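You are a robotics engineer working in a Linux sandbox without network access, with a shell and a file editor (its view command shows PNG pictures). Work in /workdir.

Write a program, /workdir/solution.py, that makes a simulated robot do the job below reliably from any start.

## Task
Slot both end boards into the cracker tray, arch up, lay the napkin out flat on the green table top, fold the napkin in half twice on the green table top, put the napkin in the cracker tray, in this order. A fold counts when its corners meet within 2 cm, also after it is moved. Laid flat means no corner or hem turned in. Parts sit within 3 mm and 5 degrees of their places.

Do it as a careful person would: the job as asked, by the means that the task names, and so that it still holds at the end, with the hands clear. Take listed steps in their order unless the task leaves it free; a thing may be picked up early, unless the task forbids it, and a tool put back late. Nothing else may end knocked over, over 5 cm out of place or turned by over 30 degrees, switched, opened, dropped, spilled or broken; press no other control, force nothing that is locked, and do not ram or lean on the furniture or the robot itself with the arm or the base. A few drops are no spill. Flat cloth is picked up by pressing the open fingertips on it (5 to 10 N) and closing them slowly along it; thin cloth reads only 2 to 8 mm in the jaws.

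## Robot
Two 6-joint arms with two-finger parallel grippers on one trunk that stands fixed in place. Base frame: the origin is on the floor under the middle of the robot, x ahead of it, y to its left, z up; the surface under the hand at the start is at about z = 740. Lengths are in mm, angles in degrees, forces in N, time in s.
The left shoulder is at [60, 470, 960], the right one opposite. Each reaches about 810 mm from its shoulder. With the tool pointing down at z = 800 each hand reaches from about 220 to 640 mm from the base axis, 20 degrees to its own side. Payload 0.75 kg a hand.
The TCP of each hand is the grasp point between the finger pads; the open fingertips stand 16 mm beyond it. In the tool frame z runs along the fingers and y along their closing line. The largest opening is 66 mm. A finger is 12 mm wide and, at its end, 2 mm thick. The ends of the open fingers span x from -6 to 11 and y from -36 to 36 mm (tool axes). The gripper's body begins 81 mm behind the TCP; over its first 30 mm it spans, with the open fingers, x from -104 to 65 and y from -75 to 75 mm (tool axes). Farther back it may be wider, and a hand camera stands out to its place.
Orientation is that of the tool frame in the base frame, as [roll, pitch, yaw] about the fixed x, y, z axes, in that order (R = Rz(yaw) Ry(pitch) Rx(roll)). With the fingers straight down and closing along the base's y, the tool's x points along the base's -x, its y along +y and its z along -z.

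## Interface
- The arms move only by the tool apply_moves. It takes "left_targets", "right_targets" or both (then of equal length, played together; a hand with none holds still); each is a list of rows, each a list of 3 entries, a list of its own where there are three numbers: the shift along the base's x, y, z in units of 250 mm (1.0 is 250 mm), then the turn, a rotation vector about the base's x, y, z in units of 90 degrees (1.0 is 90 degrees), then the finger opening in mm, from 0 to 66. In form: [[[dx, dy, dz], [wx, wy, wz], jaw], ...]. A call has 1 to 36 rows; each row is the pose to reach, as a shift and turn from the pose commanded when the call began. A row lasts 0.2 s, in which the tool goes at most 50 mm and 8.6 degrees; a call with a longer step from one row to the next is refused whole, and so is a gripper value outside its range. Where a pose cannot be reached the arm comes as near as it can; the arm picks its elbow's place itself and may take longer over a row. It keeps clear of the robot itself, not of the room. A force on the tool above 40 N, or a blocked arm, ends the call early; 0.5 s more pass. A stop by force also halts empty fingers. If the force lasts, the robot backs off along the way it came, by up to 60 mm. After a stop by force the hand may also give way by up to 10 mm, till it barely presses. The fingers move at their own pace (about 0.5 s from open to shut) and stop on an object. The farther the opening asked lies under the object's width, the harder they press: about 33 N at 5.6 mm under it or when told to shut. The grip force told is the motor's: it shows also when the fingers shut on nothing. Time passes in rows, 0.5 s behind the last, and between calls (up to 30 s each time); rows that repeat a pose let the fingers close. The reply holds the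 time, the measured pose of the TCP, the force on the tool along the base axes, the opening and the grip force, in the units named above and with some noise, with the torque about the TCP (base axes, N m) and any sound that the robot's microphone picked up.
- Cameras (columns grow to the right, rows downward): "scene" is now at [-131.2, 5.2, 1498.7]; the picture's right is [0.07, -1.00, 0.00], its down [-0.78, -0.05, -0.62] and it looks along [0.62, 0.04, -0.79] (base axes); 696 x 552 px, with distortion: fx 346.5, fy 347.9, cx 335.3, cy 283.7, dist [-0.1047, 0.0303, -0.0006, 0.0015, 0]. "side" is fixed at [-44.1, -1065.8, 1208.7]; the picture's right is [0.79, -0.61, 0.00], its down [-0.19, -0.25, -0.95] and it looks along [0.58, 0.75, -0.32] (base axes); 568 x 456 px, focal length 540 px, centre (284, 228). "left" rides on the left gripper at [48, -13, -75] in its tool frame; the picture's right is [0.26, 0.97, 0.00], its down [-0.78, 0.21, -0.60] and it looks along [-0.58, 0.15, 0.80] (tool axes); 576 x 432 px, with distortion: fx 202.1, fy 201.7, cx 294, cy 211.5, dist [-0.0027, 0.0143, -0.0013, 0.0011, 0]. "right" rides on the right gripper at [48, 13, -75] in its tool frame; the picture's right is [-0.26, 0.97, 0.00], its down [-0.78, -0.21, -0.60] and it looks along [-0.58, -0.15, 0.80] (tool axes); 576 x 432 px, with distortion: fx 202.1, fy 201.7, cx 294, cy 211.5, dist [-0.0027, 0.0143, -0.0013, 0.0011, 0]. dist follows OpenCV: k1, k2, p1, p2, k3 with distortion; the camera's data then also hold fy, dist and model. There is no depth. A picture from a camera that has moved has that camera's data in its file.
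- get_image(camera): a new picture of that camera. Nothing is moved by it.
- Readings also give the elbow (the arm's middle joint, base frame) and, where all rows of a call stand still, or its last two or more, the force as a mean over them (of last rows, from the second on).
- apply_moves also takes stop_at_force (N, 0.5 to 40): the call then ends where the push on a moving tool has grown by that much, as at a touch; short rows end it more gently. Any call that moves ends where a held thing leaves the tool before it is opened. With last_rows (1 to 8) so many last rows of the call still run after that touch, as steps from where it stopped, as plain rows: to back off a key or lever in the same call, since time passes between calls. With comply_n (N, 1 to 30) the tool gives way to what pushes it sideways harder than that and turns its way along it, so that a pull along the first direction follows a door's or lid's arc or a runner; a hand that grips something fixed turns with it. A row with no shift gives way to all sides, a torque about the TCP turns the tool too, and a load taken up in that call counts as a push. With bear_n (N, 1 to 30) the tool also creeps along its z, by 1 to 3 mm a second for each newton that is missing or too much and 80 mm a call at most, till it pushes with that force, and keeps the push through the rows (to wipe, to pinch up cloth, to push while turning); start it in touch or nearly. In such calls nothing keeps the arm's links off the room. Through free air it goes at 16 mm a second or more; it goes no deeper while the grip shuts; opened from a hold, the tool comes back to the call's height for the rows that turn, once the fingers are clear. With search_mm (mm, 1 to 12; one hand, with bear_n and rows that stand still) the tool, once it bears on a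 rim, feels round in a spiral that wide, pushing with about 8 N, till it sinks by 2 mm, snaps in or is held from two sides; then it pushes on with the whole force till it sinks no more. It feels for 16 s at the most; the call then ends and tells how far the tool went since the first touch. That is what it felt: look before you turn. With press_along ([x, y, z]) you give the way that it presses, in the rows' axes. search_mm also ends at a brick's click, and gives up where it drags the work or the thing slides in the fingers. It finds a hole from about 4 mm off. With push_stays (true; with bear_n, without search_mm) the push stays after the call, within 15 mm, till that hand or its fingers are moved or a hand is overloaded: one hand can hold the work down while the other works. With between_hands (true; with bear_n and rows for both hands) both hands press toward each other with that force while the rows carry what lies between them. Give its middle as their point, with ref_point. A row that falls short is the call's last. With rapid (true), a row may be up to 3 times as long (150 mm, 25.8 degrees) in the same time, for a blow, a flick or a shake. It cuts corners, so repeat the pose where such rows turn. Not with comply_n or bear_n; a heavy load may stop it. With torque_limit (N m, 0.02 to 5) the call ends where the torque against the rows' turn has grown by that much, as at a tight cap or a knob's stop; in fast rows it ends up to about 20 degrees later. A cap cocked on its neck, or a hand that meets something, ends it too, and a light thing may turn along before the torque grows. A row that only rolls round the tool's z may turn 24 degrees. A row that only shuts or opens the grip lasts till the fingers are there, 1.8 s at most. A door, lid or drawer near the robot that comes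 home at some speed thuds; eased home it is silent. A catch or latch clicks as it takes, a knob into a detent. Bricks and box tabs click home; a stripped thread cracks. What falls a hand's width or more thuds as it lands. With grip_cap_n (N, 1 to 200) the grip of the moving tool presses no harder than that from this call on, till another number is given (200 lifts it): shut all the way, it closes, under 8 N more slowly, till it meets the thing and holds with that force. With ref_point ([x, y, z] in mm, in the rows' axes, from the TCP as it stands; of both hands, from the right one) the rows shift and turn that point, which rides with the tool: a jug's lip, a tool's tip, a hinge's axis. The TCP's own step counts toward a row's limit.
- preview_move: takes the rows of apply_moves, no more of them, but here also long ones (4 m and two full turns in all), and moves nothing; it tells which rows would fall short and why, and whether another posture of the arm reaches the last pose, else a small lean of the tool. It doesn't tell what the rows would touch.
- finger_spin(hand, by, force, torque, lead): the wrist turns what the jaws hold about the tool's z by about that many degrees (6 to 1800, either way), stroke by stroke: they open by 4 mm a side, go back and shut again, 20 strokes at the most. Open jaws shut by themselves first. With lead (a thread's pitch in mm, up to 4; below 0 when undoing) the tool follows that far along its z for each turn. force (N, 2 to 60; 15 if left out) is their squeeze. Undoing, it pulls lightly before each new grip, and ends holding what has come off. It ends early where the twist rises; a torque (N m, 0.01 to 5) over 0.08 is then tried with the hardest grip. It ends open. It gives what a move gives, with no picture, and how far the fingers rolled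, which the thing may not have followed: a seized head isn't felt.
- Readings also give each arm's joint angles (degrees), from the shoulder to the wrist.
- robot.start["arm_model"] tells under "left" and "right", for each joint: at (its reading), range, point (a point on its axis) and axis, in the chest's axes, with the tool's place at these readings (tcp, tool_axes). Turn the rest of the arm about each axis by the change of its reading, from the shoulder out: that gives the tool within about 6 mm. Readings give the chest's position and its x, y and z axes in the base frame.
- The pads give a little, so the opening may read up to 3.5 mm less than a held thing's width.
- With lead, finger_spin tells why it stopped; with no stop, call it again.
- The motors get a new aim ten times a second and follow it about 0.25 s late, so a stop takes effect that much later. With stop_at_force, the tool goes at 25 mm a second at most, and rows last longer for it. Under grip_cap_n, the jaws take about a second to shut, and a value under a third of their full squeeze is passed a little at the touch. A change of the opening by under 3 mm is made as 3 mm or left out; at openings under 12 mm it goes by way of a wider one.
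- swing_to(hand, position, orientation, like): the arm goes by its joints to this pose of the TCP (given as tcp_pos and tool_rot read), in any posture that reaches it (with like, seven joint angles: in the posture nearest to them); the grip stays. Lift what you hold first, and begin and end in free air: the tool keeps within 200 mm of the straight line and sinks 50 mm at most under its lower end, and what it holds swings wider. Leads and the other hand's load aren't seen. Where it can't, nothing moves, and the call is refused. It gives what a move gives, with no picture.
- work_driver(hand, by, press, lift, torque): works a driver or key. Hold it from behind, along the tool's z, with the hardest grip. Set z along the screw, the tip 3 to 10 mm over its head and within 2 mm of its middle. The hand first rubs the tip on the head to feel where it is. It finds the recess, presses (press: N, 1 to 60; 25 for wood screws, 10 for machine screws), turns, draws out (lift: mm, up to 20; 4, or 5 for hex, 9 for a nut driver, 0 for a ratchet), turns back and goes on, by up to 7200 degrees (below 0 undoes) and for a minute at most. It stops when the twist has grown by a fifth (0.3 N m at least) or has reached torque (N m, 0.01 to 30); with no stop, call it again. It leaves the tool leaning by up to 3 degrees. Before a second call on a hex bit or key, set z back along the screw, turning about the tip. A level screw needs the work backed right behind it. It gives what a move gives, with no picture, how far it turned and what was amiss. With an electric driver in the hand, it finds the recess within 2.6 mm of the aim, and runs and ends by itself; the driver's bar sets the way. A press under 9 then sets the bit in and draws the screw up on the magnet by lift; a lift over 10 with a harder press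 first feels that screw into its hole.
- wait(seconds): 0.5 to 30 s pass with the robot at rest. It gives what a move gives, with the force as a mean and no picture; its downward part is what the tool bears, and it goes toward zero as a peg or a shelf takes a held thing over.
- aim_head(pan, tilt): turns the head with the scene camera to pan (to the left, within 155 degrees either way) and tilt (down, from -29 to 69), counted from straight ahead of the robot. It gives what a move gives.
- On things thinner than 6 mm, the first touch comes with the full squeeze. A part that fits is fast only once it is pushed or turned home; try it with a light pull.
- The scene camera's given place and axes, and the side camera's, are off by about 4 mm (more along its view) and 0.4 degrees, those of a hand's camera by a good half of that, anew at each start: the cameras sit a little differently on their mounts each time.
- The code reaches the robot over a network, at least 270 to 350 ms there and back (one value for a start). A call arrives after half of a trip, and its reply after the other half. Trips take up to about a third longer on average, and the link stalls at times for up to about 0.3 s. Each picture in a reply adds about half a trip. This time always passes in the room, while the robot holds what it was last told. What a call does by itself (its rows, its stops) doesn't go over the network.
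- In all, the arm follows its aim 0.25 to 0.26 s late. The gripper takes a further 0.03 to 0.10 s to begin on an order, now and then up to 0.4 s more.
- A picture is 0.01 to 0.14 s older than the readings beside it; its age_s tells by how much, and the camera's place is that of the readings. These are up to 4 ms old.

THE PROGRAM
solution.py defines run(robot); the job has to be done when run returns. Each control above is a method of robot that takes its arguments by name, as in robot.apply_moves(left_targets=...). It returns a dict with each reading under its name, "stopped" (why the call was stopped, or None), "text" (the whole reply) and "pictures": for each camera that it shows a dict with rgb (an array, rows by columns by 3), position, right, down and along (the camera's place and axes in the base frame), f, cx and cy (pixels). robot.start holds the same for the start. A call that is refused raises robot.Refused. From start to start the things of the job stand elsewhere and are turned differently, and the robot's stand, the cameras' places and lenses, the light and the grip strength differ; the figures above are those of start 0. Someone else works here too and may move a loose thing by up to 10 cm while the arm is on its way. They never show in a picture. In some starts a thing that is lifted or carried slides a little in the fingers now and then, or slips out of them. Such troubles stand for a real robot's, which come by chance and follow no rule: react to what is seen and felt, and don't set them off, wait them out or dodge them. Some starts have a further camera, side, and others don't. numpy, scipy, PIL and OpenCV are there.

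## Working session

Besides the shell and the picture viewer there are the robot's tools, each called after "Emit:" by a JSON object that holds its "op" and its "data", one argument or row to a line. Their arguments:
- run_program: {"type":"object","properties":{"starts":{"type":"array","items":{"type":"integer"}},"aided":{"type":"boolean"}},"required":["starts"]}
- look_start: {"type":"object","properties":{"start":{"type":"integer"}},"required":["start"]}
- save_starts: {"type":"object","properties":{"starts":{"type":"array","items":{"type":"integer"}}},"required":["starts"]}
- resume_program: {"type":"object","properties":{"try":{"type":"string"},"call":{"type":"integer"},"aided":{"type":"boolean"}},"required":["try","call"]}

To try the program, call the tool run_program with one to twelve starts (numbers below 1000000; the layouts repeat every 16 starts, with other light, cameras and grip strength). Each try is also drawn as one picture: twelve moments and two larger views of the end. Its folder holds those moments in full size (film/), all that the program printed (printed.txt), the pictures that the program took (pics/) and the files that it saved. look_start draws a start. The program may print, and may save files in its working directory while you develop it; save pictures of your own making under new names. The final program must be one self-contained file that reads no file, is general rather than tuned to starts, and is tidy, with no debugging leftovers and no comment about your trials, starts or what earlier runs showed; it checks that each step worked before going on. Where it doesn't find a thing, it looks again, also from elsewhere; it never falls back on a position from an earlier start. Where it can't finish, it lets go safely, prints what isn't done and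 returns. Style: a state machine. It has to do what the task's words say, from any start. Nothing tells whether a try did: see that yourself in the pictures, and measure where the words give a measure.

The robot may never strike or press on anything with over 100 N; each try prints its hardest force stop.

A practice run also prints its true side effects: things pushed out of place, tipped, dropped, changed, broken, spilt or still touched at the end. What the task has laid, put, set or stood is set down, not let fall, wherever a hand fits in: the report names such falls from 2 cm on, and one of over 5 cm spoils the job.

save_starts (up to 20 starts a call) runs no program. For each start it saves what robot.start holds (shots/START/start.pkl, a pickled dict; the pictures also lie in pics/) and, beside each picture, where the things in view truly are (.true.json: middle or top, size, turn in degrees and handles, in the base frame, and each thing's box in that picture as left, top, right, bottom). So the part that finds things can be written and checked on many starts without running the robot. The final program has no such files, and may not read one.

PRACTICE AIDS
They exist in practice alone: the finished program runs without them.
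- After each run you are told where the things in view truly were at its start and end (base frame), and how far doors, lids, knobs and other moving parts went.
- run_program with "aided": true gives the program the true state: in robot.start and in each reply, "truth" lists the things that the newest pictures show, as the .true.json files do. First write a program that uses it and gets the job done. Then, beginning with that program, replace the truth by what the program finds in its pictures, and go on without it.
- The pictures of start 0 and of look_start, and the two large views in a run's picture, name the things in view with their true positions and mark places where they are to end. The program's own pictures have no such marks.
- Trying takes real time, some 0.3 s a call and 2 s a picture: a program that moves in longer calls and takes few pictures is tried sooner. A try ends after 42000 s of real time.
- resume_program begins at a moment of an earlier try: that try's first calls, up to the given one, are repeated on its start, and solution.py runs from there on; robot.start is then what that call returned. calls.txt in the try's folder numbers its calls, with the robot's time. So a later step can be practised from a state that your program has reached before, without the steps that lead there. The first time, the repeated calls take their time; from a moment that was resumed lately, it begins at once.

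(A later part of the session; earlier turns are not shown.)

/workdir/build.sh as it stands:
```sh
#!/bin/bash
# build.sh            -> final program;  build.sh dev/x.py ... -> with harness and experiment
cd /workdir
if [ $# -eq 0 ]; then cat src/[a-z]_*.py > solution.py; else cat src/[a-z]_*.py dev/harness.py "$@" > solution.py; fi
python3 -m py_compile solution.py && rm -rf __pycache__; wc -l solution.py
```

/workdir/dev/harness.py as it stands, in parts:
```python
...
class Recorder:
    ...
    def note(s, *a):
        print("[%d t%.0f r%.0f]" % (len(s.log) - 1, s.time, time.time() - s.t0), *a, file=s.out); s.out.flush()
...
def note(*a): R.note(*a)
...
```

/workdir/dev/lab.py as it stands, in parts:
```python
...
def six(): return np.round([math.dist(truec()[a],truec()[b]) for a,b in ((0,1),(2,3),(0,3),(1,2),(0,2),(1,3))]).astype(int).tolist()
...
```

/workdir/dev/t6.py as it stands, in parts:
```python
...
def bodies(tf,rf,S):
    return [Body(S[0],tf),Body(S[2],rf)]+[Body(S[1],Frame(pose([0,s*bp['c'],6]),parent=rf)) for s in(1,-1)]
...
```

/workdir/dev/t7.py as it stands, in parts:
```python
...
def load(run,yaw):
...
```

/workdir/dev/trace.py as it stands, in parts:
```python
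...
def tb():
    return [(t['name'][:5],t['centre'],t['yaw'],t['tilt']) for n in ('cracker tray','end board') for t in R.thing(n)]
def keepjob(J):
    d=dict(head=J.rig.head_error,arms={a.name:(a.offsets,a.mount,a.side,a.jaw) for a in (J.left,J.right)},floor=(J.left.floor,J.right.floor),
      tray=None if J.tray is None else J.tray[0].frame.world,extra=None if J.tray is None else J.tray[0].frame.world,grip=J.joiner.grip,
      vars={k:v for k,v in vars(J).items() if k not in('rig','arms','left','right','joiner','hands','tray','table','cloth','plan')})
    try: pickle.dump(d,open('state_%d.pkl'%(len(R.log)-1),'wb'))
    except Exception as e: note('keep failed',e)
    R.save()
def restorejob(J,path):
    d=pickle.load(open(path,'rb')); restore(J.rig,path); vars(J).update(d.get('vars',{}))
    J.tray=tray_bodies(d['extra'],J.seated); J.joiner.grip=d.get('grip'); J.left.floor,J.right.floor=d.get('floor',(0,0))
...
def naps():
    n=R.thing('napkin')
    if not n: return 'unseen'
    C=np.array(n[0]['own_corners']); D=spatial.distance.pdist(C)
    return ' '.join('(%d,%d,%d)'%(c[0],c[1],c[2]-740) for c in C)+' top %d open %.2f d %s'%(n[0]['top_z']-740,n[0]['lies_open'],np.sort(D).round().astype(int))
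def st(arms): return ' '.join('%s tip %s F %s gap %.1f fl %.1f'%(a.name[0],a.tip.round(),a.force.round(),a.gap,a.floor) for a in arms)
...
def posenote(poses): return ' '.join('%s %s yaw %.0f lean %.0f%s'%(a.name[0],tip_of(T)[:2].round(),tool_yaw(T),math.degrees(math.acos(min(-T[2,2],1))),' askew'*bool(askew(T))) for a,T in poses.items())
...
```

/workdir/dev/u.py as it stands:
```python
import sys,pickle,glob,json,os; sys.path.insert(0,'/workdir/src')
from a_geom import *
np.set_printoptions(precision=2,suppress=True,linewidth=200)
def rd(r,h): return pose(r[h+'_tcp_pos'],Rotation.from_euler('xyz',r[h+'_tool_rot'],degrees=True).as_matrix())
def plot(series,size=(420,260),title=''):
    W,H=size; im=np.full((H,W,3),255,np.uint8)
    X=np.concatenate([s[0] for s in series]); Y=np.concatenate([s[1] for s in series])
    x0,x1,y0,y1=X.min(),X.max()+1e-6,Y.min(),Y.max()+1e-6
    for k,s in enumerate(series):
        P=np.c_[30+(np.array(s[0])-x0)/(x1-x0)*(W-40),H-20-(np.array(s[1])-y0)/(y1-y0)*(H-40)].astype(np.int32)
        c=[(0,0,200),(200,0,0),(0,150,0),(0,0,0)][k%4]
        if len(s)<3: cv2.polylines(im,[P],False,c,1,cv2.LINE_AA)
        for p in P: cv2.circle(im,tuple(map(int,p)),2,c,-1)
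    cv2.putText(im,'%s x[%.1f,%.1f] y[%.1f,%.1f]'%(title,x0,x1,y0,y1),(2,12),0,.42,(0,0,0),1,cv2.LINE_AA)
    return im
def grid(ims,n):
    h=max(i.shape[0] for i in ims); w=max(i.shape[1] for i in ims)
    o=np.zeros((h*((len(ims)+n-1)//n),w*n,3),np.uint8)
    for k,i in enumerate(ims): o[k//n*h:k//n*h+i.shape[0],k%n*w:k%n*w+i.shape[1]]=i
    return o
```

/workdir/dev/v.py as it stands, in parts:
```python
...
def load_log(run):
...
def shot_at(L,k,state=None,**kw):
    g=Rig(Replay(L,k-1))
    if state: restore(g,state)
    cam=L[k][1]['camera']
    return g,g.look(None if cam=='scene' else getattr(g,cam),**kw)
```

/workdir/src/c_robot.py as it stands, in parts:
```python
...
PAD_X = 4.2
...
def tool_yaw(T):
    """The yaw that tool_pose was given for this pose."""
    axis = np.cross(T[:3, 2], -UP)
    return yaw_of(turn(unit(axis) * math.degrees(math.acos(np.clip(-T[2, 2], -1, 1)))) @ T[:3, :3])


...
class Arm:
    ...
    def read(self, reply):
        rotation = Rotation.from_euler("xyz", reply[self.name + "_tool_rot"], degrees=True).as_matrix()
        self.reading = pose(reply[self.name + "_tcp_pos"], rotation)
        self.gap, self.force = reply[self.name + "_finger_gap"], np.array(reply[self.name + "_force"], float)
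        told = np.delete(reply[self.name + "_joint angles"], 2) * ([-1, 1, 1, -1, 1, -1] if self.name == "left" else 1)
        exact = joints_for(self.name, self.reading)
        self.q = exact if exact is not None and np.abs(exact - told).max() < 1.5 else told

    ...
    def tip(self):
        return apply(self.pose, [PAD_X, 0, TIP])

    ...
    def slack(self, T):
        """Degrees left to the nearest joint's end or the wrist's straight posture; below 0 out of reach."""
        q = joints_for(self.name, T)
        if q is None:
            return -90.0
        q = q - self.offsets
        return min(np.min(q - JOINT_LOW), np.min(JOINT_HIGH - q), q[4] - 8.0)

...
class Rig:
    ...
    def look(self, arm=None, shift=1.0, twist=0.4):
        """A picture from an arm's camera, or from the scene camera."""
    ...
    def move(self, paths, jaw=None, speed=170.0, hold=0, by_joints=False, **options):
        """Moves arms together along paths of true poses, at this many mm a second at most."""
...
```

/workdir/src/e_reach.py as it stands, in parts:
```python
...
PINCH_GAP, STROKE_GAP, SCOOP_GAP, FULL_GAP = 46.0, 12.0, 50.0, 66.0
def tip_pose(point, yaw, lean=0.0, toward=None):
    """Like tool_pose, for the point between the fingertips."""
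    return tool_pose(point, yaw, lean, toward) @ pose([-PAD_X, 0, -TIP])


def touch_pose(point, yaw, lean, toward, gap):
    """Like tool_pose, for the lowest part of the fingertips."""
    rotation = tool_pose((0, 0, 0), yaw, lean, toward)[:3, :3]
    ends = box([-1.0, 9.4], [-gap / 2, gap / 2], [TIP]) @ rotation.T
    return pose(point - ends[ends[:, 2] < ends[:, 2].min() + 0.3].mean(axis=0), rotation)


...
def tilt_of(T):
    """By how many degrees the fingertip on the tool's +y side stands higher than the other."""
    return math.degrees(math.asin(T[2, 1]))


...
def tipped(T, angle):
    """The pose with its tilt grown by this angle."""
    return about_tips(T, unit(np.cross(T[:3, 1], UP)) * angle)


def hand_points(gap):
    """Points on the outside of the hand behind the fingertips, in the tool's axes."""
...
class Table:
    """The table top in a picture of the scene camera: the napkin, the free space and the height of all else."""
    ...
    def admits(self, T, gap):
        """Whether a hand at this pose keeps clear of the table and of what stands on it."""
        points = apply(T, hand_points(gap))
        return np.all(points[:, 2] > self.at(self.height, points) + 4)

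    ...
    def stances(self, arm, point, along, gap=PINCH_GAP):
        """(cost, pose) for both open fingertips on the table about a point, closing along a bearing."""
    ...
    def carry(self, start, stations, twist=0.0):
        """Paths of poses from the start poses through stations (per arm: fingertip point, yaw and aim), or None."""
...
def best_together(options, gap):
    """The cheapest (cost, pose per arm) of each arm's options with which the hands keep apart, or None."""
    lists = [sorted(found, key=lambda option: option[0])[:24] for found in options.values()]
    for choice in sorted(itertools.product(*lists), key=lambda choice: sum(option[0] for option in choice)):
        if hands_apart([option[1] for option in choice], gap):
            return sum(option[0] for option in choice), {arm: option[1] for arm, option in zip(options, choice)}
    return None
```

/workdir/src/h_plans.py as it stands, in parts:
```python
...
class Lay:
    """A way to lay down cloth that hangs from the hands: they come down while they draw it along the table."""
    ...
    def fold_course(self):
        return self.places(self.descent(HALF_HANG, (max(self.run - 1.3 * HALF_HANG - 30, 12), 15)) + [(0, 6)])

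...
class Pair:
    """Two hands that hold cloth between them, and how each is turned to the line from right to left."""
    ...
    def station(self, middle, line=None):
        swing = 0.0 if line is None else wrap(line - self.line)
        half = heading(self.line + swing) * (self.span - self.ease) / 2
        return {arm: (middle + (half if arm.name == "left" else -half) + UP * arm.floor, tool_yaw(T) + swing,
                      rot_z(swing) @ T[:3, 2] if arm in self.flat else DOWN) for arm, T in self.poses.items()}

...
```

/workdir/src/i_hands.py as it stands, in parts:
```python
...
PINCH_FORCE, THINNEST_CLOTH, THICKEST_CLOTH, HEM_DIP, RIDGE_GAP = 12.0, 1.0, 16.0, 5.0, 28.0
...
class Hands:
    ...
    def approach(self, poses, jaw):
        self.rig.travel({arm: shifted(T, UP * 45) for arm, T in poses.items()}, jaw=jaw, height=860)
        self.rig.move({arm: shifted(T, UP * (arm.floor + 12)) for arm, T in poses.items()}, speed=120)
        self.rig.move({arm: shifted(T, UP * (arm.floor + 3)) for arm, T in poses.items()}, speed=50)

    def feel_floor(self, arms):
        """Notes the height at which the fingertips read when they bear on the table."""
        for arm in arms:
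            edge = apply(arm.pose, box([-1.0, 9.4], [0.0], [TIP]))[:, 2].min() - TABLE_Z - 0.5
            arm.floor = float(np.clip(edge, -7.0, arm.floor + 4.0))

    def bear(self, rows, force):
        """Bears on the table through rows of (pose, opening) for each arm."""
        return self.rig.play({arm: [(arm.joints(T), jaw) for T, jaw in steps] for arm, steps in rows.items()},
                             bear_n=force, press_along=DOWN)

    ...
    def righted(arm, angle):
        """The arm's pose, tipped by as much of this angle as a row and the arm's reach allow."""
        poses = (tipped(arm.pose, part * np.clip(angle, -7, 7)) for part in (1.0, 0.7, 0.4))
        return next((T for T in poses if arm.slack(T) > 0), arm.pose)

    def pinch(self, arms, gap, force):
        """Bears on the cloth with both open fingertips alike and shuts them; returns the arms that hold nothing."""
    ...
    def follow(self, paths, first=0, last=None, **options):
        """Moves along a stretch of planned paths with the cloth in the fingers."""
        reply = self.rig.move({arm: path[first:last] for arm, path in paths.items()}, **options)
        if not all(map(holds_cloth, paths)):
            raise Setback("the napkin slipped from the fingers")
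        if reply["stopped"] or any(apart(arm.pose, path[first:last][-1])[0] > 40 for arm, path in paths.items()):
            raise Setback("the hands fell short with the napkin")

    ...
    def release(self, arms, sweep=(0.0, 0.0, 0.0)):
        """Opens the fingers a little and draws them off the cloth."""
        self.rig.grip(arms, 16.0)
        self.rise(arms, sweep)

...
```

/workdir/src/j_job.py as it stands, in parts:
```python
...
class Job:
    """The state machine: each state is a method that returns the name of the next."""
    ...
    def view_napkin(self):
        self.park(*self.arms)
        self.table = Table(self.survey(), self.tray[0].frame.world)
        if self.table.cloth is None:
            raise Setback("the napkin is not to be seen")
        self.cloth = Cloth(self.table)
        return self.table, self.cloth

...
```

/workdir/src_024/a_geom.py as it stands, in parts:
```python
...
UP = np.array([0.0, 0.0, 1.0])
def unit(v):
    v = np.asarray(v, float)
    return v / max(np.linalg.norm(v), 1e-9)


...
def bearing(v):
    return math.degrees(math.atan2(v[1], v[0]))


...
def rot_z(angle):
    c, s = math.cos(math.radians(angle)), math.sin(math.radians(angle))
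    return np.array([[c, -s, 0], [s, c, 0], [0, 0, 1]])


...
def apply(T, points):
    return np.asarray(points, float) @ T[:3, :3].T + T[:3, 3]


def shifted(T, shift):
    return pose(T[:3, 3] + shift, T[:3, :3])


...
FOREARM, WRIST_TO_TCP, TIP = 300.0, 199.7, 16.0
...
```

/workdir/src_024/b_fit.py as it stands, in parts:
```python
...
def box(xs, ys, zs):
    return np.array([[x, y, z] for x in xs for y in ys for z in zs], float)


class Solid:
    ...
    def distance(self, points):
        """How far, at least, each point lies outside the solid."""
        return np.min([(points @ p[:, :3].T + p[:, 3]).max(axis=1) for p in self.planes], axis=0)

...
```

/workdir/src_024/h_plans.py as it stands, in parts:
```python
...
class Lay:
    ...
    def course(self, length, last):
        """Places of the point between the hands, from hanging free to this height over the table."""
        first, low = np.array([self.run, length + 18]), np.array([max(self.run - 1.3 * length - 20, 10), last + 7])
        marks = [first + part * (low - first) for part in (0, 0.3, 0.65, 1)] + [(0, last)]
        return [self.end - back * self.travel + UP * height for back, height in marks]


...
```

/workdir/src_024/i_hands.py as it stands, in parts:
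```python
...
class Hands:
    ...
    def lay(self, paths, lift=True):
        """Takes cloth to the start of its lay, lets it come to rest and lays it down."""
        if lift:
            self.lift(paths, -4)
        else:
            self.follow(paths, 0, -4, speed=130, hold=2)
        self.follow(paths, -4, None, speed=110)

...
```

View /workdir/v/a.png

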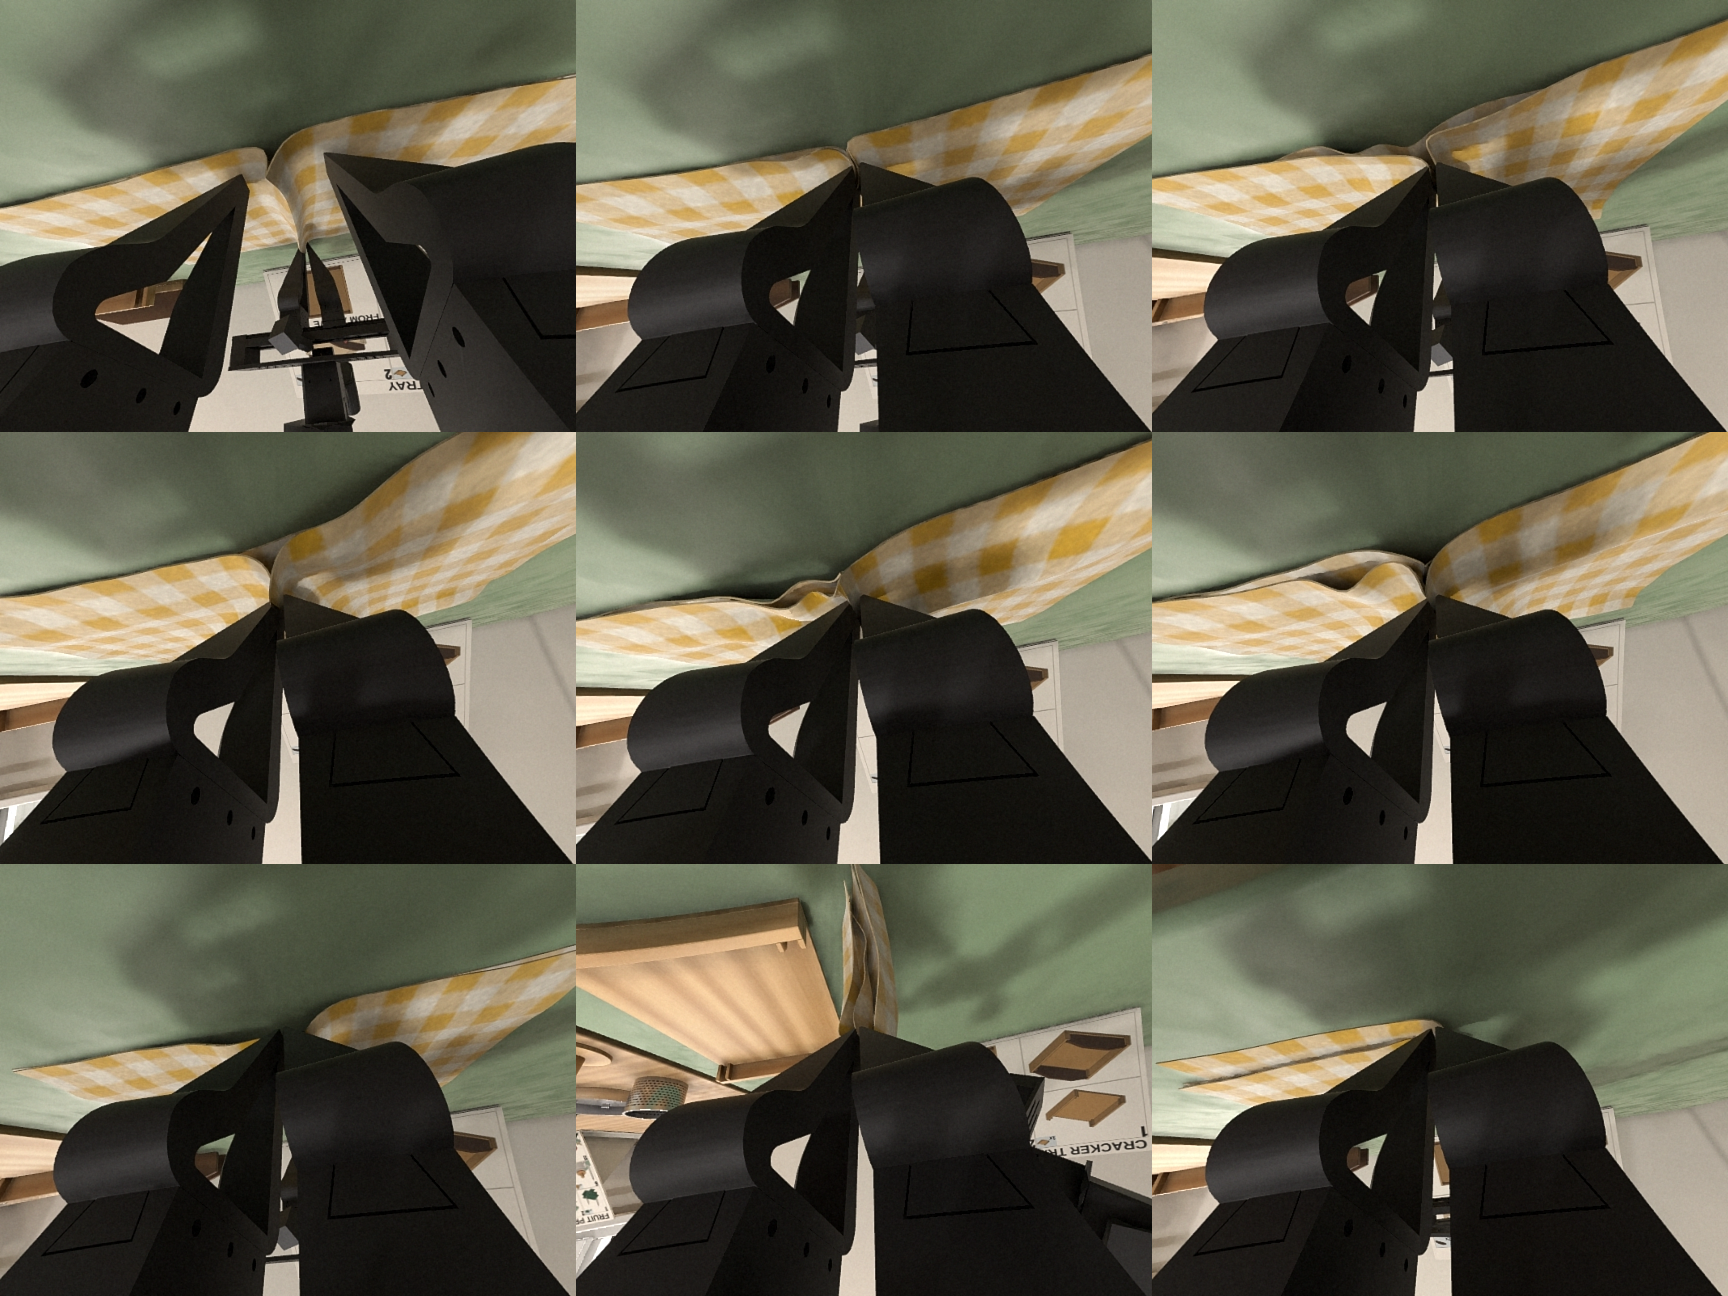

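```bash
cd /workdir
cat > dev/e35.py <<'EOF'
def bite_pose(T,inward,anchor,gap,dip):
    """T with this dip; inner fingertip over anchor, outer fingertip at anchor's height"""
    s=np.sign(T[:3,1]@inward); P=tipped(T,s*dip-tilt_of(T))
    inner,outer=apply(P,[[PAD_X,s*gap/2,TIP],[PAD_X,-s*gap/2,TIP]])
    return shifted(P,np.r_[(anchor-inner)[:2],anchor[2]-outer[2]])
def bite(J,arm,T,inward,gap=40,force=6,stages=((33,5),(26,7),(19,9),(13,12)),over=3,pics=True):
    H=J.hands; s=np.sign(T[:3,1]@inward); dip=math.degrees(2.3/gap)
    H.approach({arm:tipped(T,s*dip)},gap); H.bear({arm:[(arm.pose,gap)]*3},force)
    L=H.righted(arm,1.3*(s*dip-tilt_of(arm.pose))); H.bear({arm:[(L,gap)]*3},force)
    if pics: J.rig.look(arm)
    P=arm.pose; inner,outer=apply(P,[[PAD_X,s*gap/2,TIP],[PAD_X,-s*gap/2,TIP]]); A=np.r_[inner[:2],outer[2]]
    note('bite down',inner,outer,tilt_of(P),naps())
    rows=[(bite_pose(P,inward,A+inward*over,g,d),g) for g,d in stages]
    if pics:
        H.bear({arm:rows[:3]+rows[2:3]},force); J.rig.look(arm); note('bite mid',st([arm]),tilt_of(arm.pose),naps()); rows=rows[3:]
    last=bite_pose(P,inward,A+inward*over,3,stages[-1][1])
    H.bear({arm:rows+[(last,0.0)]*2},force); H.feel_floor([arm]); note('bite shut',st([arm]),tilt_of(arm.pose),naps())
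    if pics: J.rig.look(arm)
def lay2(J,lay,ease=-2,watch=None):
    H=J.hands
    pair=Pair({x:x.pose for x in J.arms},ease=ease,flat=(watch,)); course=lay.fold_course(); top=np.array([pair.middle[0],pair.middle[1],course[0][2]])
    paths=J.table.carry(pair.poses,[pair.station(pair.middle+UP*30),pair.station(top),pair.station((top+course[0])/2+UP*15,lay.line)]+[pair.station(p,lay.line) for p in course]); a,b=paths
    print('span',round(math.dist(a.tip[:2],b.tip[:2])))
    H.follow({a:[shifted(a.pose,UP*18)] for a in paths},speed=80); print('up',[a.tip.round() for a in paths],[a.gap for a in paths]); J.rig.look(watch)
    H.follow(paths, 0, -4, speed=130, hold=3); print('air',naps()[:66],[a.gap for a in paths],round(math.dist(a.tip,b.tip))); J.rig.look(); J.rig.look(watch)
    H.follow(paths, -4, None, speed=110); print('laid',six(),round(math.dist(a.tip,b.tip))); J.rig.look(watch); J.edge=[a.tip,b.tip]; H.release(paths,14*lay.travel)
    J.open_sides = [rot_z(lay.line - pair.line) @ side for side in J.open_sides] + [-lay.travel]
    J.view_napkin(); print('end',six(),naps()[:80]); keepjob(J)
def experiment(R):
    J=Job(R); restorejob(J,'/workdir/runs/040_start0/state_13.pkl'); J.view_napkin(); H=J.hands; m,c=J.right,J.left
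    K=J.cloth.corners; mid=(K+np.roll(K,-1,axis=0))/2; hems,crease=mid[mid[:,0].argmin()],mid[mid[:,0].argmax()]; inward=unit(crease-hems); gap=40
    T=min(J.table.stances(m,hems+inward*(gap/2-7),bearing(inward),gap),key=lambda o:o[0])[1]; print(hems,crease,posenote({m:T}))
    bite(J,m,T,inward,gap); print('bitten',six()[:4],st([m]))
    s=np.sign(T[:3,1]@inward); back=shifted(tipped(m.pose,s*42-tilt_of(m.pose)),UP*6)
    J.rig.move({m:[shifted(m.pose,UP*14),back]},speed=60,hold=1); J.rig.look(m)
    g=best_together({c:J.table.stances(c,crease-inward*22,bearing(inward)+90),m:[(0,m.pose)]},24); print(posenote(g[1]))
    H.approach({c:g[1][c]},PINCH_GAP); H.pinch([c],PINCH_GAP,PINCH_FORCE); print('took',six()[:4],st(J.arms))
    mid=(m.tip+c.tip)/2; lay2(J,Lay((mid[0],-30),0,-1,220),watch=m)
EOF
./build.sh dev/trace.py dev/lab.py dev/e35.py; cd dev; python3 dry.py 040_start0/pics/097; rm -rf /tmp/tick_*; cat dummy.py dry.py
```

```text
2412 solution.py
[322.4  39.6 740. ] [499.3  37.9 740. ] r [335.  45.] yaw -91 lean 10
bitten [348, 347, 6, 6] r tip [357.  44. 745.] F [0. 0. 0.] gap 2.0 fl 3.7
                                                                                               ~^^^
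TypeError: 'NoneType' object is not subscriptable

calls 14 sim 20 real 1
15 lines; ["TypeError: 'NoneType' object is not subscriptable"]
from v import *
import time
class Dummy:
    """follows commands exactly (with the sag model undone roughly); shows one picture"""
    class Refused(Exception): pass
    def __init__(s,start,pic):
        s.pic=pic; s.T={h:rd(start,h) for h in('left','right')}; s.gap={'left':66,'right':66}; s.t=0; s.start=s.reply(); s.rows=0
        s.C={h:forward(h,command_for(joints_for(h,T),np.zeros(6))) for h,T in s.T.items()}
    def reply(s):
        r={'stopped':None,'text':'','time':s.t}
        for h,T in s.T.items():
            q=joints_for(h,T); r[h+'_tcp_pos']=T[:3,3]; r[h+'_tool_rot']=Rotation.from_matrix(T[:3,:3]).as_euler('xyz',degrees=True)
            r[h+'_finger_gap']=s.gap[h]; r[h+'_force']=[0,0,0]; r[h+'_joint angles']=np.insert(q*([-1,1,1,-1,1,-1] if h=='left' else 1),2,0)
        return r
    def get_image(s,camera): return {'pictures':{camera:s.pic}}
    def apply_moves(s,**k):
        for h in s.T:
            rows=k.get(h+'_targets')
            if not rows: continue
            P=np.array([[0,0,0]]+[r[0] for r in rows])*250; assert len(rows)<=36 and np.linalg.norm(np.diff(P,axis=0),axis=1).max()<=50.01,('step',np.linalg.norm(np.diff(P,axis=0),axis=1).round(),s.reply()[h+'_joint angles'].round(),s.T[h][:3,3].round())
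            q=joints_for(h,s.T[h]); C0=s.C[h]; n=len(rows)
            for d,w,j in rows:
                C=pose(C0[:3,3]+np.array(d)*250,turn(np.array(w)*90)@C0[:3,:3]); c=joints_for(h,C)
                if c is None: r=s.reply(); r['stopped']='short'; return r
                assert apart(C,s.C[h])[1]<8.61,'turn'
                for _ in range(3): q=q+np.clip(0,c-command_for(q,np.ones(6)),c-command_for(q,-np.ones(6)))
                s.C[h]=C; s.T[h]=forward(h,q); s.gap[h]=max(j,2)
        s.t+=n*.2+.8
        return s.reply()
def picture(f):
    p=json.load(open(f[:-4]+'.json')); p['rgb']=cv2.imread(f)[:,:,::-1].copy(); return p
# dry run of the built solution.py on a dummy robot: dry.py picture...
from dummy import *
os.makedirs('/tmp/dry',exist_ok=True); os.chdir('/tmp/dry')
st=pickle.load(open('/workdir/shots/9/start.pkl','rb'))
for f in sys.argv[1:] or ['008_start9/pics/068']:
    G={}; exec(compile(open('/workdir/solution.py').read(),'solution.py','exec'),G)
    G['Job'].orient=lambda J:(J.survey(),'spread')[1]
    G['run'](Dummy(st,picture('/workdir/runs/'+f+'_scene.png')))
    t=open('dev.txt').read(); print(len(t.split('\n')),'lines;',[l[:150] for l in t.split('\n') if 'HOOK' in l or 'SETBACK' in l or 'Error' in l][:4])
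```

```bash
cd /workdir/dev; cat v.py | head -60; cat > t44.py <<'EOF'
from v import *
L=load_log('/workdir/runs/052_start0'); g,sh=shot_at(L,1,'/workdir/runs/040_start0/state_13.pkl')
d=pickle.load(open('/workdir/runs/040_start0/state_13.pkl','rb')); tb=Table(sh,d['extra'])
far=sorted(tb.stances(g.left,np.array([477,38.,740]),90),key=lambda o:o[0])
def gaps(poses,gap=24):
    wrists=[apply(T, box([0], [0], [-115, -145, -175, -WRIST_TO_TCP])) for T in poses]; bodies=[apply(T, hand_points(gap)) for T in poses]
    return [round(math.dist(wrists[0][-1], wrists[1][-1]))]+[round(spatial.distance.cdist(a,b).min()) for a,b in ((*bodies,),(wrists[0],bodies[1]),(wrists[1],bodies[0]))]
for c,F in far[:4]:
  print('far',round(c,2),round(tool_yaw(F)),round(math.degrees(math.acos(-F[2,2]))))
  for yaw in (90,-90):
    for toward in (0,30,50,70,90):
        out=[]
        for lean in (35,45,55):
            T=tip_pose([357,44,748],yaw,lean,toward); out.append('%s%s%s'%(gaps([T,F]),'' if tb.admits(T,12) else 'X','' if g.right.slack(T)>3 else 'R'))
        print('  ',yaw,toward,*out)
EOF
python3 t44.py
```

```text
from u import *
import re
for f in sorted(glob.glob('/workdir/src/[b-y]_*.py')): exec(compile(open(f).read(),f,'exec'))
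def draw(shot,bodies,others=(),k=2,crop=None):
    im=cv2.resize(shot.rgb[:,:,::-1].astype(np.uint8),None,fx=k,fy=k,interpolation=cv2.INTER_CUBIC)
    for c in cv2.findContours(shot.hidden,cv2.RETR_LIST,cv2.CHAIN_APPROX_NONE)[0]: cv2.polylines(im,[c*k],True,(255,128,0),1)
    A=[]
    for b in bodies:
        e=Edges(shot,b,list(bodies)+list(others))
        if not len(e.at): continue
        e.seek_edge(1.5); A.append(e.at)
        for p,w,m in zip(e.at,e.weight/e.density,e.misses()):
            cv2.circle(im,tuple(np.round(((p+.5)*k-.5)*16).astype(int)),14,(255,255,0) if w>.3 and abs(m)<.8 else (0,0,255),-1,cv2.LINE_AA,4)
    if crop and A:
        A=np.vstack(A); a=np.maximum((A.min(0)-crop)*k,0).astype(int); b=((A.max(0)+crop)*k).astype(int); im=im[a[1]:b[1],a[0]:b[0]]
    return im
class Fake:
    class Refused(Exception): pass
    def __init__(s,start): s.start=start
    def get_image(s,camera): return {'pictures':s.start['pictures']}
def start_rig(s): return Rig(Fake(pickle.load(open(f'/workdir/shots/{s}/start.pkl','rb'))))
def start_truth(s): return json.load(open(f'/workdir/shots/{s}/pics/000_scene.true.json'))['things']
def load_log(run):
    d=glob.glob(f'/workdir/runs/{run}*')[0] if not os.path.isdir(run) else run
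    L=pickle.load(open(d+'/log.pkl','rb')); files=sorted(glob.glob(d+'/pics/*.png'))
    by={}
    for f in files: by.setdefault(os.path.basename(f)[:-4].split('_')[1],[]).append(f)
    for cam,fs in by.items():
        ents=[e[2]['pictures'][cam] for e in L if cam in (e[2].get('pictures') or {})]
        for p,f in zip(ents[::-1],fs[::-1]): p['rgb']=cv2.imread(f)[:,:,::-1].copy(); p['file']=f
    return L
class Replay:
    class Refused(Exception): pass
    def __init__(s,L,at=0):
        s.L=L; s.k=at
        s.start=[e[2] for e in L[:at+1] if 'left_tcp_pos' in e[2]][-1]; s.truth=L[at][2].get('truth')
    def thing(s, name): return [t for t in s.truth or [] if t["name"] == name and "centre" in t]
    def __getattr__(s,name):
        def f(**k):
            s.k+=1; n,_,r,_=s.L[s.k]
            assert n==name,(s.k,n,name)
            if 'refused' in r: raise s.Refused(r['refused'])
            if r.get('truth'): s.truth=r['truth']
            return r
        return f
def restore(rig, path):
    d = pickle.load(open(path, "rb")); rig.head_error = d["head"]; rig.head_doubt=(1.0,0.12)
    for a in (rig.left, rig.right): a.offsets, a.mount, a.side, a.jaw = d["arms"][a.name]
    return d["extra"]
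def shot_at(L,k,state=None,**kw):
    g=Rig(Replay(L,k-1))
    if state: restore(g,state)
    cam=L[k][1]['camera']
    return g,g.look(None if cam=='scene' else getattr(g,cam),**kw)
far 0.86 180 20
   90 0 [180, 3, 97, 72]R [212, 18, 113, 88] [243, 34, 128, 103]X
   90 30 [174, 8, 87, 64] [206, 12, 101, 77] [237, 26, 116, 91]X
   90 50 [165, 11, 76, 47]R [196, 11, 87, 60] [227, 5, 98, 79]X
   90 70 [151, 9, 55, 32] [183, 16, 59, 42]X [214, 15, 70, 61]X
   90 90 [135, 5, 30, 11] [166, 11, 31, 24] [198, 8, 44, 42]X
   -90 0 [180, 5, 97, 71] [213, 18, 113, 87] [244, 34, 129, 103]X
   -90 30 [172, 9, 87, 62] [204, 12, 101, 77] [235, 26, 116, 91]X
   -90 50 [161, 10, 75, 49] [192, 12, 88, 65] [223, 4, 98, 78]X
   -90 70 [146, 9, 58, 35] [177, 17, 60, 51]R [208, 13, 68, 67]XR
   -90 90 [128, 6, 34, 26] [159, 9, 29, 32] [191, 6, 38, 41]
far 0.93 0 20
   90 0 [172, 4, 40, 64]R [204, 11, 63, 80] [235, 10, 81, 95]X
   90 30 [166, 7, 33, 56] [198, 11, 52, 68] [229, 5, 69, 83]X
   90 50 [158, 8, 31, 39]R [190, 13, 45, 52] [220, 6, 63, 71]X
   90 70 [146, 7, 35, 24] [178, 7, 49, 36]X [208, 5, 66, 55]X
   90 90 [132, 7, 38, 5] [163, 7, 48, 21] [194, 7, 59, 40]X
   -90 0 [172, 6, 42, 62] [204, 12, 64, 79] [235, 8, 81, 95]X
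   -90 30 [164, 11, 33, 54] [196, 10, 52, 68] [227, 5, 68, 83]X
   -90 50 [154, 9, 26, 41] [185, 13, 41, 57] [216, 7, 58, 70]X
   -90 70 [140, 11, 31, 28] [172, 8, 43, 45]R [203, 6, 60, 61]XR
   -90 90 [125, 7, 31, 21] [156, 10, 46, 27] [187, 9, 54, 34]
far 0.98 180 15
   90 0 [199, 12, 104, 85]R [231, 27, 122, 99] [262, 43, 138, 115]X
   90 30 [192, 10, 95, 76] [224, 18, 110, 88] [255, 34, 126, 103]X
   90 50 [180, 11, 83, 61]R [212, 12, 96, 74] [243, 15, 108, 89]X
   90 70 [164, 15, 63, 43] [195, 16, 69, 54]X [226, 8, 81, 70]X
   90 90 [144, 6, 37, 22] [175, 4, 40, 31] [205, 2, 53, 47]X
   -90 0 [199, 13, 105, 84] [232, 27, 122, 99] [262, 43, 138, 114]X
   -90 30 [190, 12, 95, 76] [222, 19, 110, 88] [252, 34, 126, 103]X
   -90 50 [177, 10, 82, 62] [208, 13, 96, 76] [239, 15, 109, 89]X
   -90 70 [159, 15, 65, 45] [190, 12, 69, 60]R [220, 8, 79, 76]XR
   -90 90 [138, 3, 39, 33] [168, 8, 38, 46] [199, 5, 48, 55]
far 1.0 180 25
   90 0 [162, 9, 91, 59]R [194, 16, 105, 77] [225, 28, 119, 92]X
   90 30 [157, 14, 81, 51] [189, 15, 94, 65] [220, 24, 108, 80]X
   90 50 [150, 16, 71, 32]R [181, 15, 79, 46] [212, 7, 88, 66]X
   90 70 [140, 6, 50, 20] [171, 15, 51, 32]X [202, 11, 60, 52]X
   90 90 [128, 7, 29, 5] [160, 14, 24, 21] [191, 10, 36, 40]X
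   -90 0 [162, 8, 92, 57] [194, 16, 106, 76] [225, 28, 120, 91]X
   -90 30 [154, 13, 82, 48] [186, 14, 94, 65] [217, 24, 107, 79]X
   -90 50 [145, 14, 71, 35] [177, 17, 81, 52] [208, 5, 89, 67]X
   -90 70 [134, 8, 54, 25] [166, 16, 52, 44]R [197, 12, 59, 59]XR
   -90 90 [121, 7, 34, 15] [153, 10, 24, 21] [184, 10, 30, 29]
```

```bash
cd /workdir; python3 - <<'EOF'
s=open('dev/e35.py').read()
a=s.index('def experiment')
s=s[:a]+'''def experiment(R):
    J=Job(R); restorejob(J,'/workdir/runs/026_start0/state_75.pkl'); J.view_napkin(); H=J.hands; m,c=J.left,J.right
    K=J.cloth.corners; mid=(K+np.roll(K,-1,axis=0))/2; hems,crease=mid[mid[:,0].argmax()],mid[mid[:,0].argmin()]; inward=unit(crease-hems); gap=40
    left=np.cross(inward,UP); left*=np.sign(left[1])
    T=touch_pose(hems+inward*(gap/2-6)-left*0,bearing(left),15,bearing(-left),gap); print(hems,crease,posenote({m:T}),round(m.slack(T)))
    bite(J,m,T,inward,gap); print('bitten',six()[:4],st([m]))
    back=shifted(tipped(m.pose,-tilt_of(m.pose)),UP*10)
    J.rig.move({m:[shifted(m.pose,UP*14),back]},speed=60,hold=1); J.rig.look(m)
    g=best_together({c:J.table.stances(c,crease-inward*18,bearing(inward)+90),m:[(0,m.pose)]},24); print(posenote(g[1]))
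    H.approach({c:g[1][c]},PINCH_GAP); H.pinch([c],PINCH_GAP,PINCH_FORCE); print('took',six()[:4],st(J.arms))
    lay2(J,Lay((400,110),15,1,225),watch=m)
'''
open('dev/e35.py','w').write(s)
EOF
./build.sh dev/trace.py dev/lab.py dev/e35.py; ls runs/037_start0/pics | head -4; cd dev; python3 dry.py 037_start0/pics/$(ls ../runs/037_start0/pics | grep scene.png | head -1 | cut -c1-3); rm -rf /tmp/tick_*; grep -n "" ../runs/026_start0/calls.txt | sed -n 72,80p
```

```text
2413 solution.py
103_scene.json
103_scene.png
110_left.json
110_left.png
[518.1 106.8 740. ] [355.9  60.9 740. ] l [506.  98.] yaw 106 lean 15 17
bitten [348, 347, 6, 6] l tip [485.  92. 745.] F [0. 0. 0.] gap 2.0 fl 3.2
                                                                                               ~^^^
TypeError: 'NoneType' object is not subscriptable

calls 14 sim 19 real 1
15 lines; ["TypeError: 'NoneType' object is not subscriptable"]
72:72 208.7 s apply_moves
73:73 209.1 s get_image
74:74 209.7 s get_image
75:75 215.6 s apply_moves
76:76 223.7 s apply_moves
77:77 225.0 s apply_moves
78:78 226.1 s apply_moves
79:79 227.6 s apply_moves
80:80 234.1 s apply_moves
```

```bash
cd /workdir/dev; cat > t44.py <<'EOF'
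from v import *
L=load_log('/workdir/runs/037_start0'); g,sh=shot_at(L,1,'/workdir/runs/026_start0/state_75.pkl')
d=pickle.load(open('/workdir/runs/026_start0/state_75.pkl','rb')); tb=Table(sh,d['extra'])
near=sorted(tb.stances(g.right,np.array([373,66.,740]),106),key=lambda o:o[0])
def gaps(poses,gap=24):
    wrists=[apply(T, box([0], [0], [-115, -145, -175, -WRIST_TO_TCP])) for T in poses]; bodies=[apply(T, hand_points(gap)) for T in poses]
    return [round(math.dist(wrists[0][-1], wrists[1][-1]))]+[round(spatial.distance.cdist(a,b).min()) for a,b in ((*bodies,),(wrists[0],bodies[1]),(wrists[1],bodies[0]))]
for c,F in near:
  if -F[2,2]>.85: continue
  print('near',round(c,2),round(tool_yaw(F)),round(math.degrees(math.acos(-F[2,2]))))
  for yaw in (106,-74):
    for toward in (-74,-100):
        out=[]
        for lean in (0,15,30,45):
            T=tip_pose([485,92,752],yaw,lean,toward); out.append('%s%s%s'%(gaps([T,F]),'' if tb.admits(T,12) else 'X','' if g.left.slack(T)>3 else 'R'))
        print('  ',yaw,toward,*out)
EOF
python3 t44.py
```

```text
near 2.08 16 35
   106 -74 [243, 32, 112, 113] [246, 32, 110, 115] [258, 32, 113, 113] [278, 33, 118, 118]
   106 -100 [243, 32, 112, 113] [269, 42, 125, 127] [299, 58, 139, 139] [331, 68, 156, 150]
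   -74 -74 [243, 33, 111, 114] [247, 33, 110, 113] [261, 34, 114, 114] [281, 32, 118, 115]
   -74 -100 [243, 33, 111, 114] [270, 43, 124, 125] [301, 55, 140, 139] [333, 68, 158, 150]
near 2.12 -164 35
   106 -74 [236, 18, 84, 107] [239, 17, 83, 108] [252, 19, 89, 107] [272, 34, 107, 111]
   106 -100 [236, 18, 84, 107] [261, 26, 99, 120] [292, 41, 115, 132] [325, 52, 138, 144]
   -74 -74 [235, 18, 83, 108] [240, 10, 83, 107] [254, 11, 92, 107] [276, 16, 112, 108]
   -74 -100 [235, 18, 83, 108] [262, 22, 99, 118] [294, 39, 117, 133] [327, 52, 141, 144]
near 2.64 -164 40
   106 -74 [253, 28, 97, 116] [255, 26, 97, 118] [267, 28, 102, 116] [285, 40, 118, 120]
   106 -100 [253, 28, 97, 116] [278, 38, 113, 130] [308, 53, 129, 142] [339, 65, 151, 153]
   -74 -74 [253, 27, 97, 117] [257, 22, 96, 116] [269, 22, 105, 117] [288, 26, 123, 118]
   -74 -100 [253, 27, 97, 117] [279, 36, 113, 128] [309, 51, 131, 142] [340, 65, 154, 153]
near 3.32 -164 45
   106 -74 [270, 39, 111, 125] [272, 38, 110, 127] [282, 40, 115, 126] [298, 49, 130, 129]
   106 -100 [270, 39, 111, 125] [295, 51, 127, 139] [323, 66, 143, 150] [352, 78, 164, 161]
   -74 -74 [270, 39, 111, 126] [273, 35, 110, 125] [284, 35, 118, 127] [301, 38, 135, 128]
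   -74 -100 [270, 39, 111, 126] [295, 49, 126, 137] [324, 64, 144, 150] [354, 78, 166, 161]
```

```bash
cd /workdir; sed -i 's/back=shifted(tipped(m.pose,-tilt_of(m.pose)),UP\*10)/back=tip_pose(m.tip+UP*10,tool_yaw(m.pose),22,-106)/' dev/e35.py
./build.sh dev/trace.py dev/lab.py dev/e35.py; cd dev; python3 dry.py 037_start0/pics/103; rm -rf /tmp/tick_*
```

```text
2413 solution.py
[518.1 106.8 740. ] [355.9  60.9 740. ] l [506.  98.] yaw 106 lean 15 17
bitten [348, 347, 6, 6] l tip [485.  92. 745.] F [0. 0. 0.] gap 2.0 fl 3.2
r [378.  67.] yaw 16 lean 30 l [484.  89.] yaw 107 lean 22 askew
took [348, 347, 6, 6] l tip [484.  89. 761.] F [0. 0. 0.] gap 2.0 fl 3.2 r tip [378.  67. 747.] F [0. 0. 0.] gap 2.0 fl 4.4
span 109
up [array([484.,  90., 779.]), array([375.,  68., 759.])] [2, 2]
air unseen [2, 2] 111
laid [348, 347, 6, 6, 350, 344] 111
end [348, 347, 6, 6, 350, 344] unseen
calls 32 sim 55 real 2
13 lines; []
```

Emit:
{"op": "resume_program", "data": {
  "try": "026_start0",
  "call": 75,
  "aided": true
}}

```text
start 0: the program ran to its end; ended at 279 s after 31 calls; force stops 0; side effects: none; picture: runs/053_start0/film.png
truly, at the start (base frame, mm): cracker tray middle [418.0, -350.0, 761.0], turned -8.0 degrees; end board middle [612.0, -293.0, 775.0], turned -100.0 degrees; end board middle [655.0, -301.0, 775.0], turned -100.0 degrees; napkin middle [425.0, 376.0, 759.0], its own corners [[376.0, 390.0, 740.0], [350.0, 308.0, 741.0], [526.0, 376.0, 741.0], [437.0, 501.0, 741.0]], 28% lying open; green table top top [595.0, 40.0, 740.0], turned -90.0 degrees; cracker tray top [418.0, -350.0, 748.0], turned -8.0 degrees; pineapple pulp bundle middle [365.0, -740.0, 763.0], turned -90.0 degrees; small saucer middle [365.0, -740.0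, 748.0], turned -90.0 degrees; juice glass middle [345.0, -855.0, 765.0], turned -90.0 degrees; wooden piston middle [400.0, -635.0, 763.0], turned -90.0 degrees; perforated sleeve middle [535.0, -665.0, 775.0], turned -90.0 degrees; juice pan middle [519.0, -815.0, 753.0], turned -90.0 degrees; press frame middle [472.0, -1040.0, 858.0], turned -90.0 degrees
truly, at the end (base frame, mm): cracker tray middle [418.0, -350.0, 761.0], turned -8.0 degrees; end board middle [612.0, -293.0, 775.0], turned -100.0 degrees; end board middle [655.0, -301.0, 775.0], turned -100.0 degrees; napkin middle [381.0, 14.0, 750.0], its own corners [[362.0, 25.0, 741.0], [376.0, -93.0, 741.0], [504.0, -32.0, 744.0], [506.0, 24.0, 741.0]], 31% lying open; green table top top [595.0, 40.0, 740.0], turned -90.0 degrees; cracker tray top [418.0, -350.0, 748.0], turned -8.0 degrees; wooden piston middle [400.0, -635.0, 763.0], turned -90.0 degrees; pineapple pulp bundle middle [365.0, -740.0, 763.0], turned -90.0 degrees; small saucer middle [365.0, -740.0, 748.0], turned -90.0 degrees; perforated sleeve middle [535.0, -665.0, 775.0], turned -90.0 degrees
[518.1 106.8 740. ] [355.9  60.9 740. ] l [506.  98.] yaw 106 lean 15 17
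bitten [330, 322, 10, 4] l tip [487.  91. 744.] F [ 7. -4.  3.] gap 1.5 fl 1.9
r [378.  67.] yaw 16 lean 25 l [492.  88.] yaw 107 lean 22 askew
took [335, 320, 16, 6] l tip [492.  88. 765.] F [ 4. -2. -2.] gap 1.5 fl 1.9 r tip [383.  75. 746.] F [-3. -8. 13.] gap 1.7 fl 3.7
span 111
up [array([492.,  89., 782.]), array([381.,  74., 760.])] [1.5, 1.7]
air (362,1,1) (391,-97,1) (505,-138,4) (511,-78,13) top 186 open 0.16  [1.5, 1.7] 108
laid [119, 58, 144, 140, 152, 176] 114
end [119, 56, 144, 142, 153, 175] (362,25,1) (376,-93,1) (504,-32,4) (506,24,1) top 44 open 0.31 d [ 56 119 142 14
calls 31 sim 278 real 332
```

```bash
cd /workdir; cat runs/053_start0/dev.txt | cut -c1-250; python3 -c "
import cv2,numpy as np,glob
fs=sorted(glob.glob('runs/053_start0/pics/*_left.png'))
print(fs)
ims=[cv2.resize(cv2.imread(f)[40:330,110:500],None,fx=1.4,fy=1.4,interpolation=cv2.INTER_CUBIC) for f in fs][-7:]
ims+=[ims[0]*0]*(-len(ims)%3)
cv2.imwrite('v/a.png',np.vstack([np.hstack(ims[k:k+3]) for k in range(0,len(ims),3)]))"
```

```text
[1 t216 r2] VIEW (460,271,1) (553,-64,1) (555,-66,6) (466,269,1) top 14 open 0.50 d [  6   6 344 347 348 350]
[1 t216 r2]    cloth [[398, -102], [565, -62], [471, 276], [314, 224]] len [172. 350. 166. 336.] blunt [1. 6. 7. 1.] rag [1. 5. 8. 9.] area 0.50 skew 5 flaws 21.8
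[7 t228 r26] bite down [486.8  92.1 744.7] [525.3 102.7 742.3] -3.3437854628488584 (460,271,1) (553,-64,1) (555,-66,6) (466,269,1) top 14 open 0.50 d [  6   6 344 347 348 350]
[9 t231 r40] bite mid l tip [500.  96. 744.] F [-2.  2.  4.] gap 10.1 fl 1.5 -8.755629162121375 (462,269,1) (554,-60,1) (555,-61,5) (468,266,1) top 13 open 0.50 d [  4   7 337 338 342 343]
[10 t233 r51] bite shut l tip [487.  91. 744.] F [ 7. -4.  3.] gap 1.5 fl 1.9 -11.359464172763792 (466,265,1) (553,-53,1) (554,-54,5) (473,258,2) top 20 open 0.49 d [  4  10 321 322 330 331]
[19 t253 r174] pinch r tip [383.  75. 746.] F [-3. -8. 13.] gap 1.7 fl 3.7 (455,265,1) (534,-61,1) (533,-61,7) (465,252,2) top 33 open 0.46 d [  6  16 320 321 335 335]
[20 t254 r197] follow l tip [492.  89. 782.] F [ 0. -1. -3.] gap 1.5 fl 1.9 r tip [381.  74. 760.] F [ 4.  8. -3.] gap 1.7 fl 3.7 (455,265,1) (534,-60,1) (533,-60,7) (466,248,1) top 50 open 0.47 d [  6  20 315 315 334 334]
[22 t260 r248] follow l tip [508. -96. 910.] F [-5.  4.  0.] gap 1.5 fl 1.9 r tip [ 404. -124.  913.] F [ 4.  5. -0.] gap 1.7 fl 3.7 (362,1,1) (391,-97,1) (505,-138,4) (511,-78,13) top 186 open 0.16 d [ 61 102 121 122 169 199]
[25 t265 r292] follow l tip [458. 125. 747.] F [ 5. -4. -3.] gap 1.5 fl 1.9 r tip [349.  94. 751.] F [-3. -9.  2.] gap 1.7 fl 3.7 (362,25,1) (376,-93,1) (502,-33,3) (506,25,1) top 59 open 0.30 d [ 58 119 140 144 152 176]
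[28 t269 r315] released (362,25,1) (376,-93,1) (504,-32,4) (506,24,1) top 44 open 0.31 d [ 56 119 142 144 153 175]
[31 t278 r332] VIEW (362,25,1) (376,-93,1) (504,-32,4) (506,24,1) top 44 open 0.31 d [ 56 119 142 144 153 175]
[31 t278 r332]    cloth [[319, -108], [522, -18], [459, 153], [284, 73]] len [222. 182. 193. 184.] blunt [25. 17.  3. 37.] rag [14. 14. 52. 32.] area 0.28 skew 42 flaws 23.8
['runs/053_start0/pics/109_left.png', 'runs/053_start0/pics/111_left.png', 'runs/053_start0/pics/113_left.png', 'runs/053_start0/pics/115_left.png', 'runs/053_start0/pics/124_left.png', 'runs/053_start0/pics/128_left.png', 'runs/053_start0/pics/130_left.png']
```

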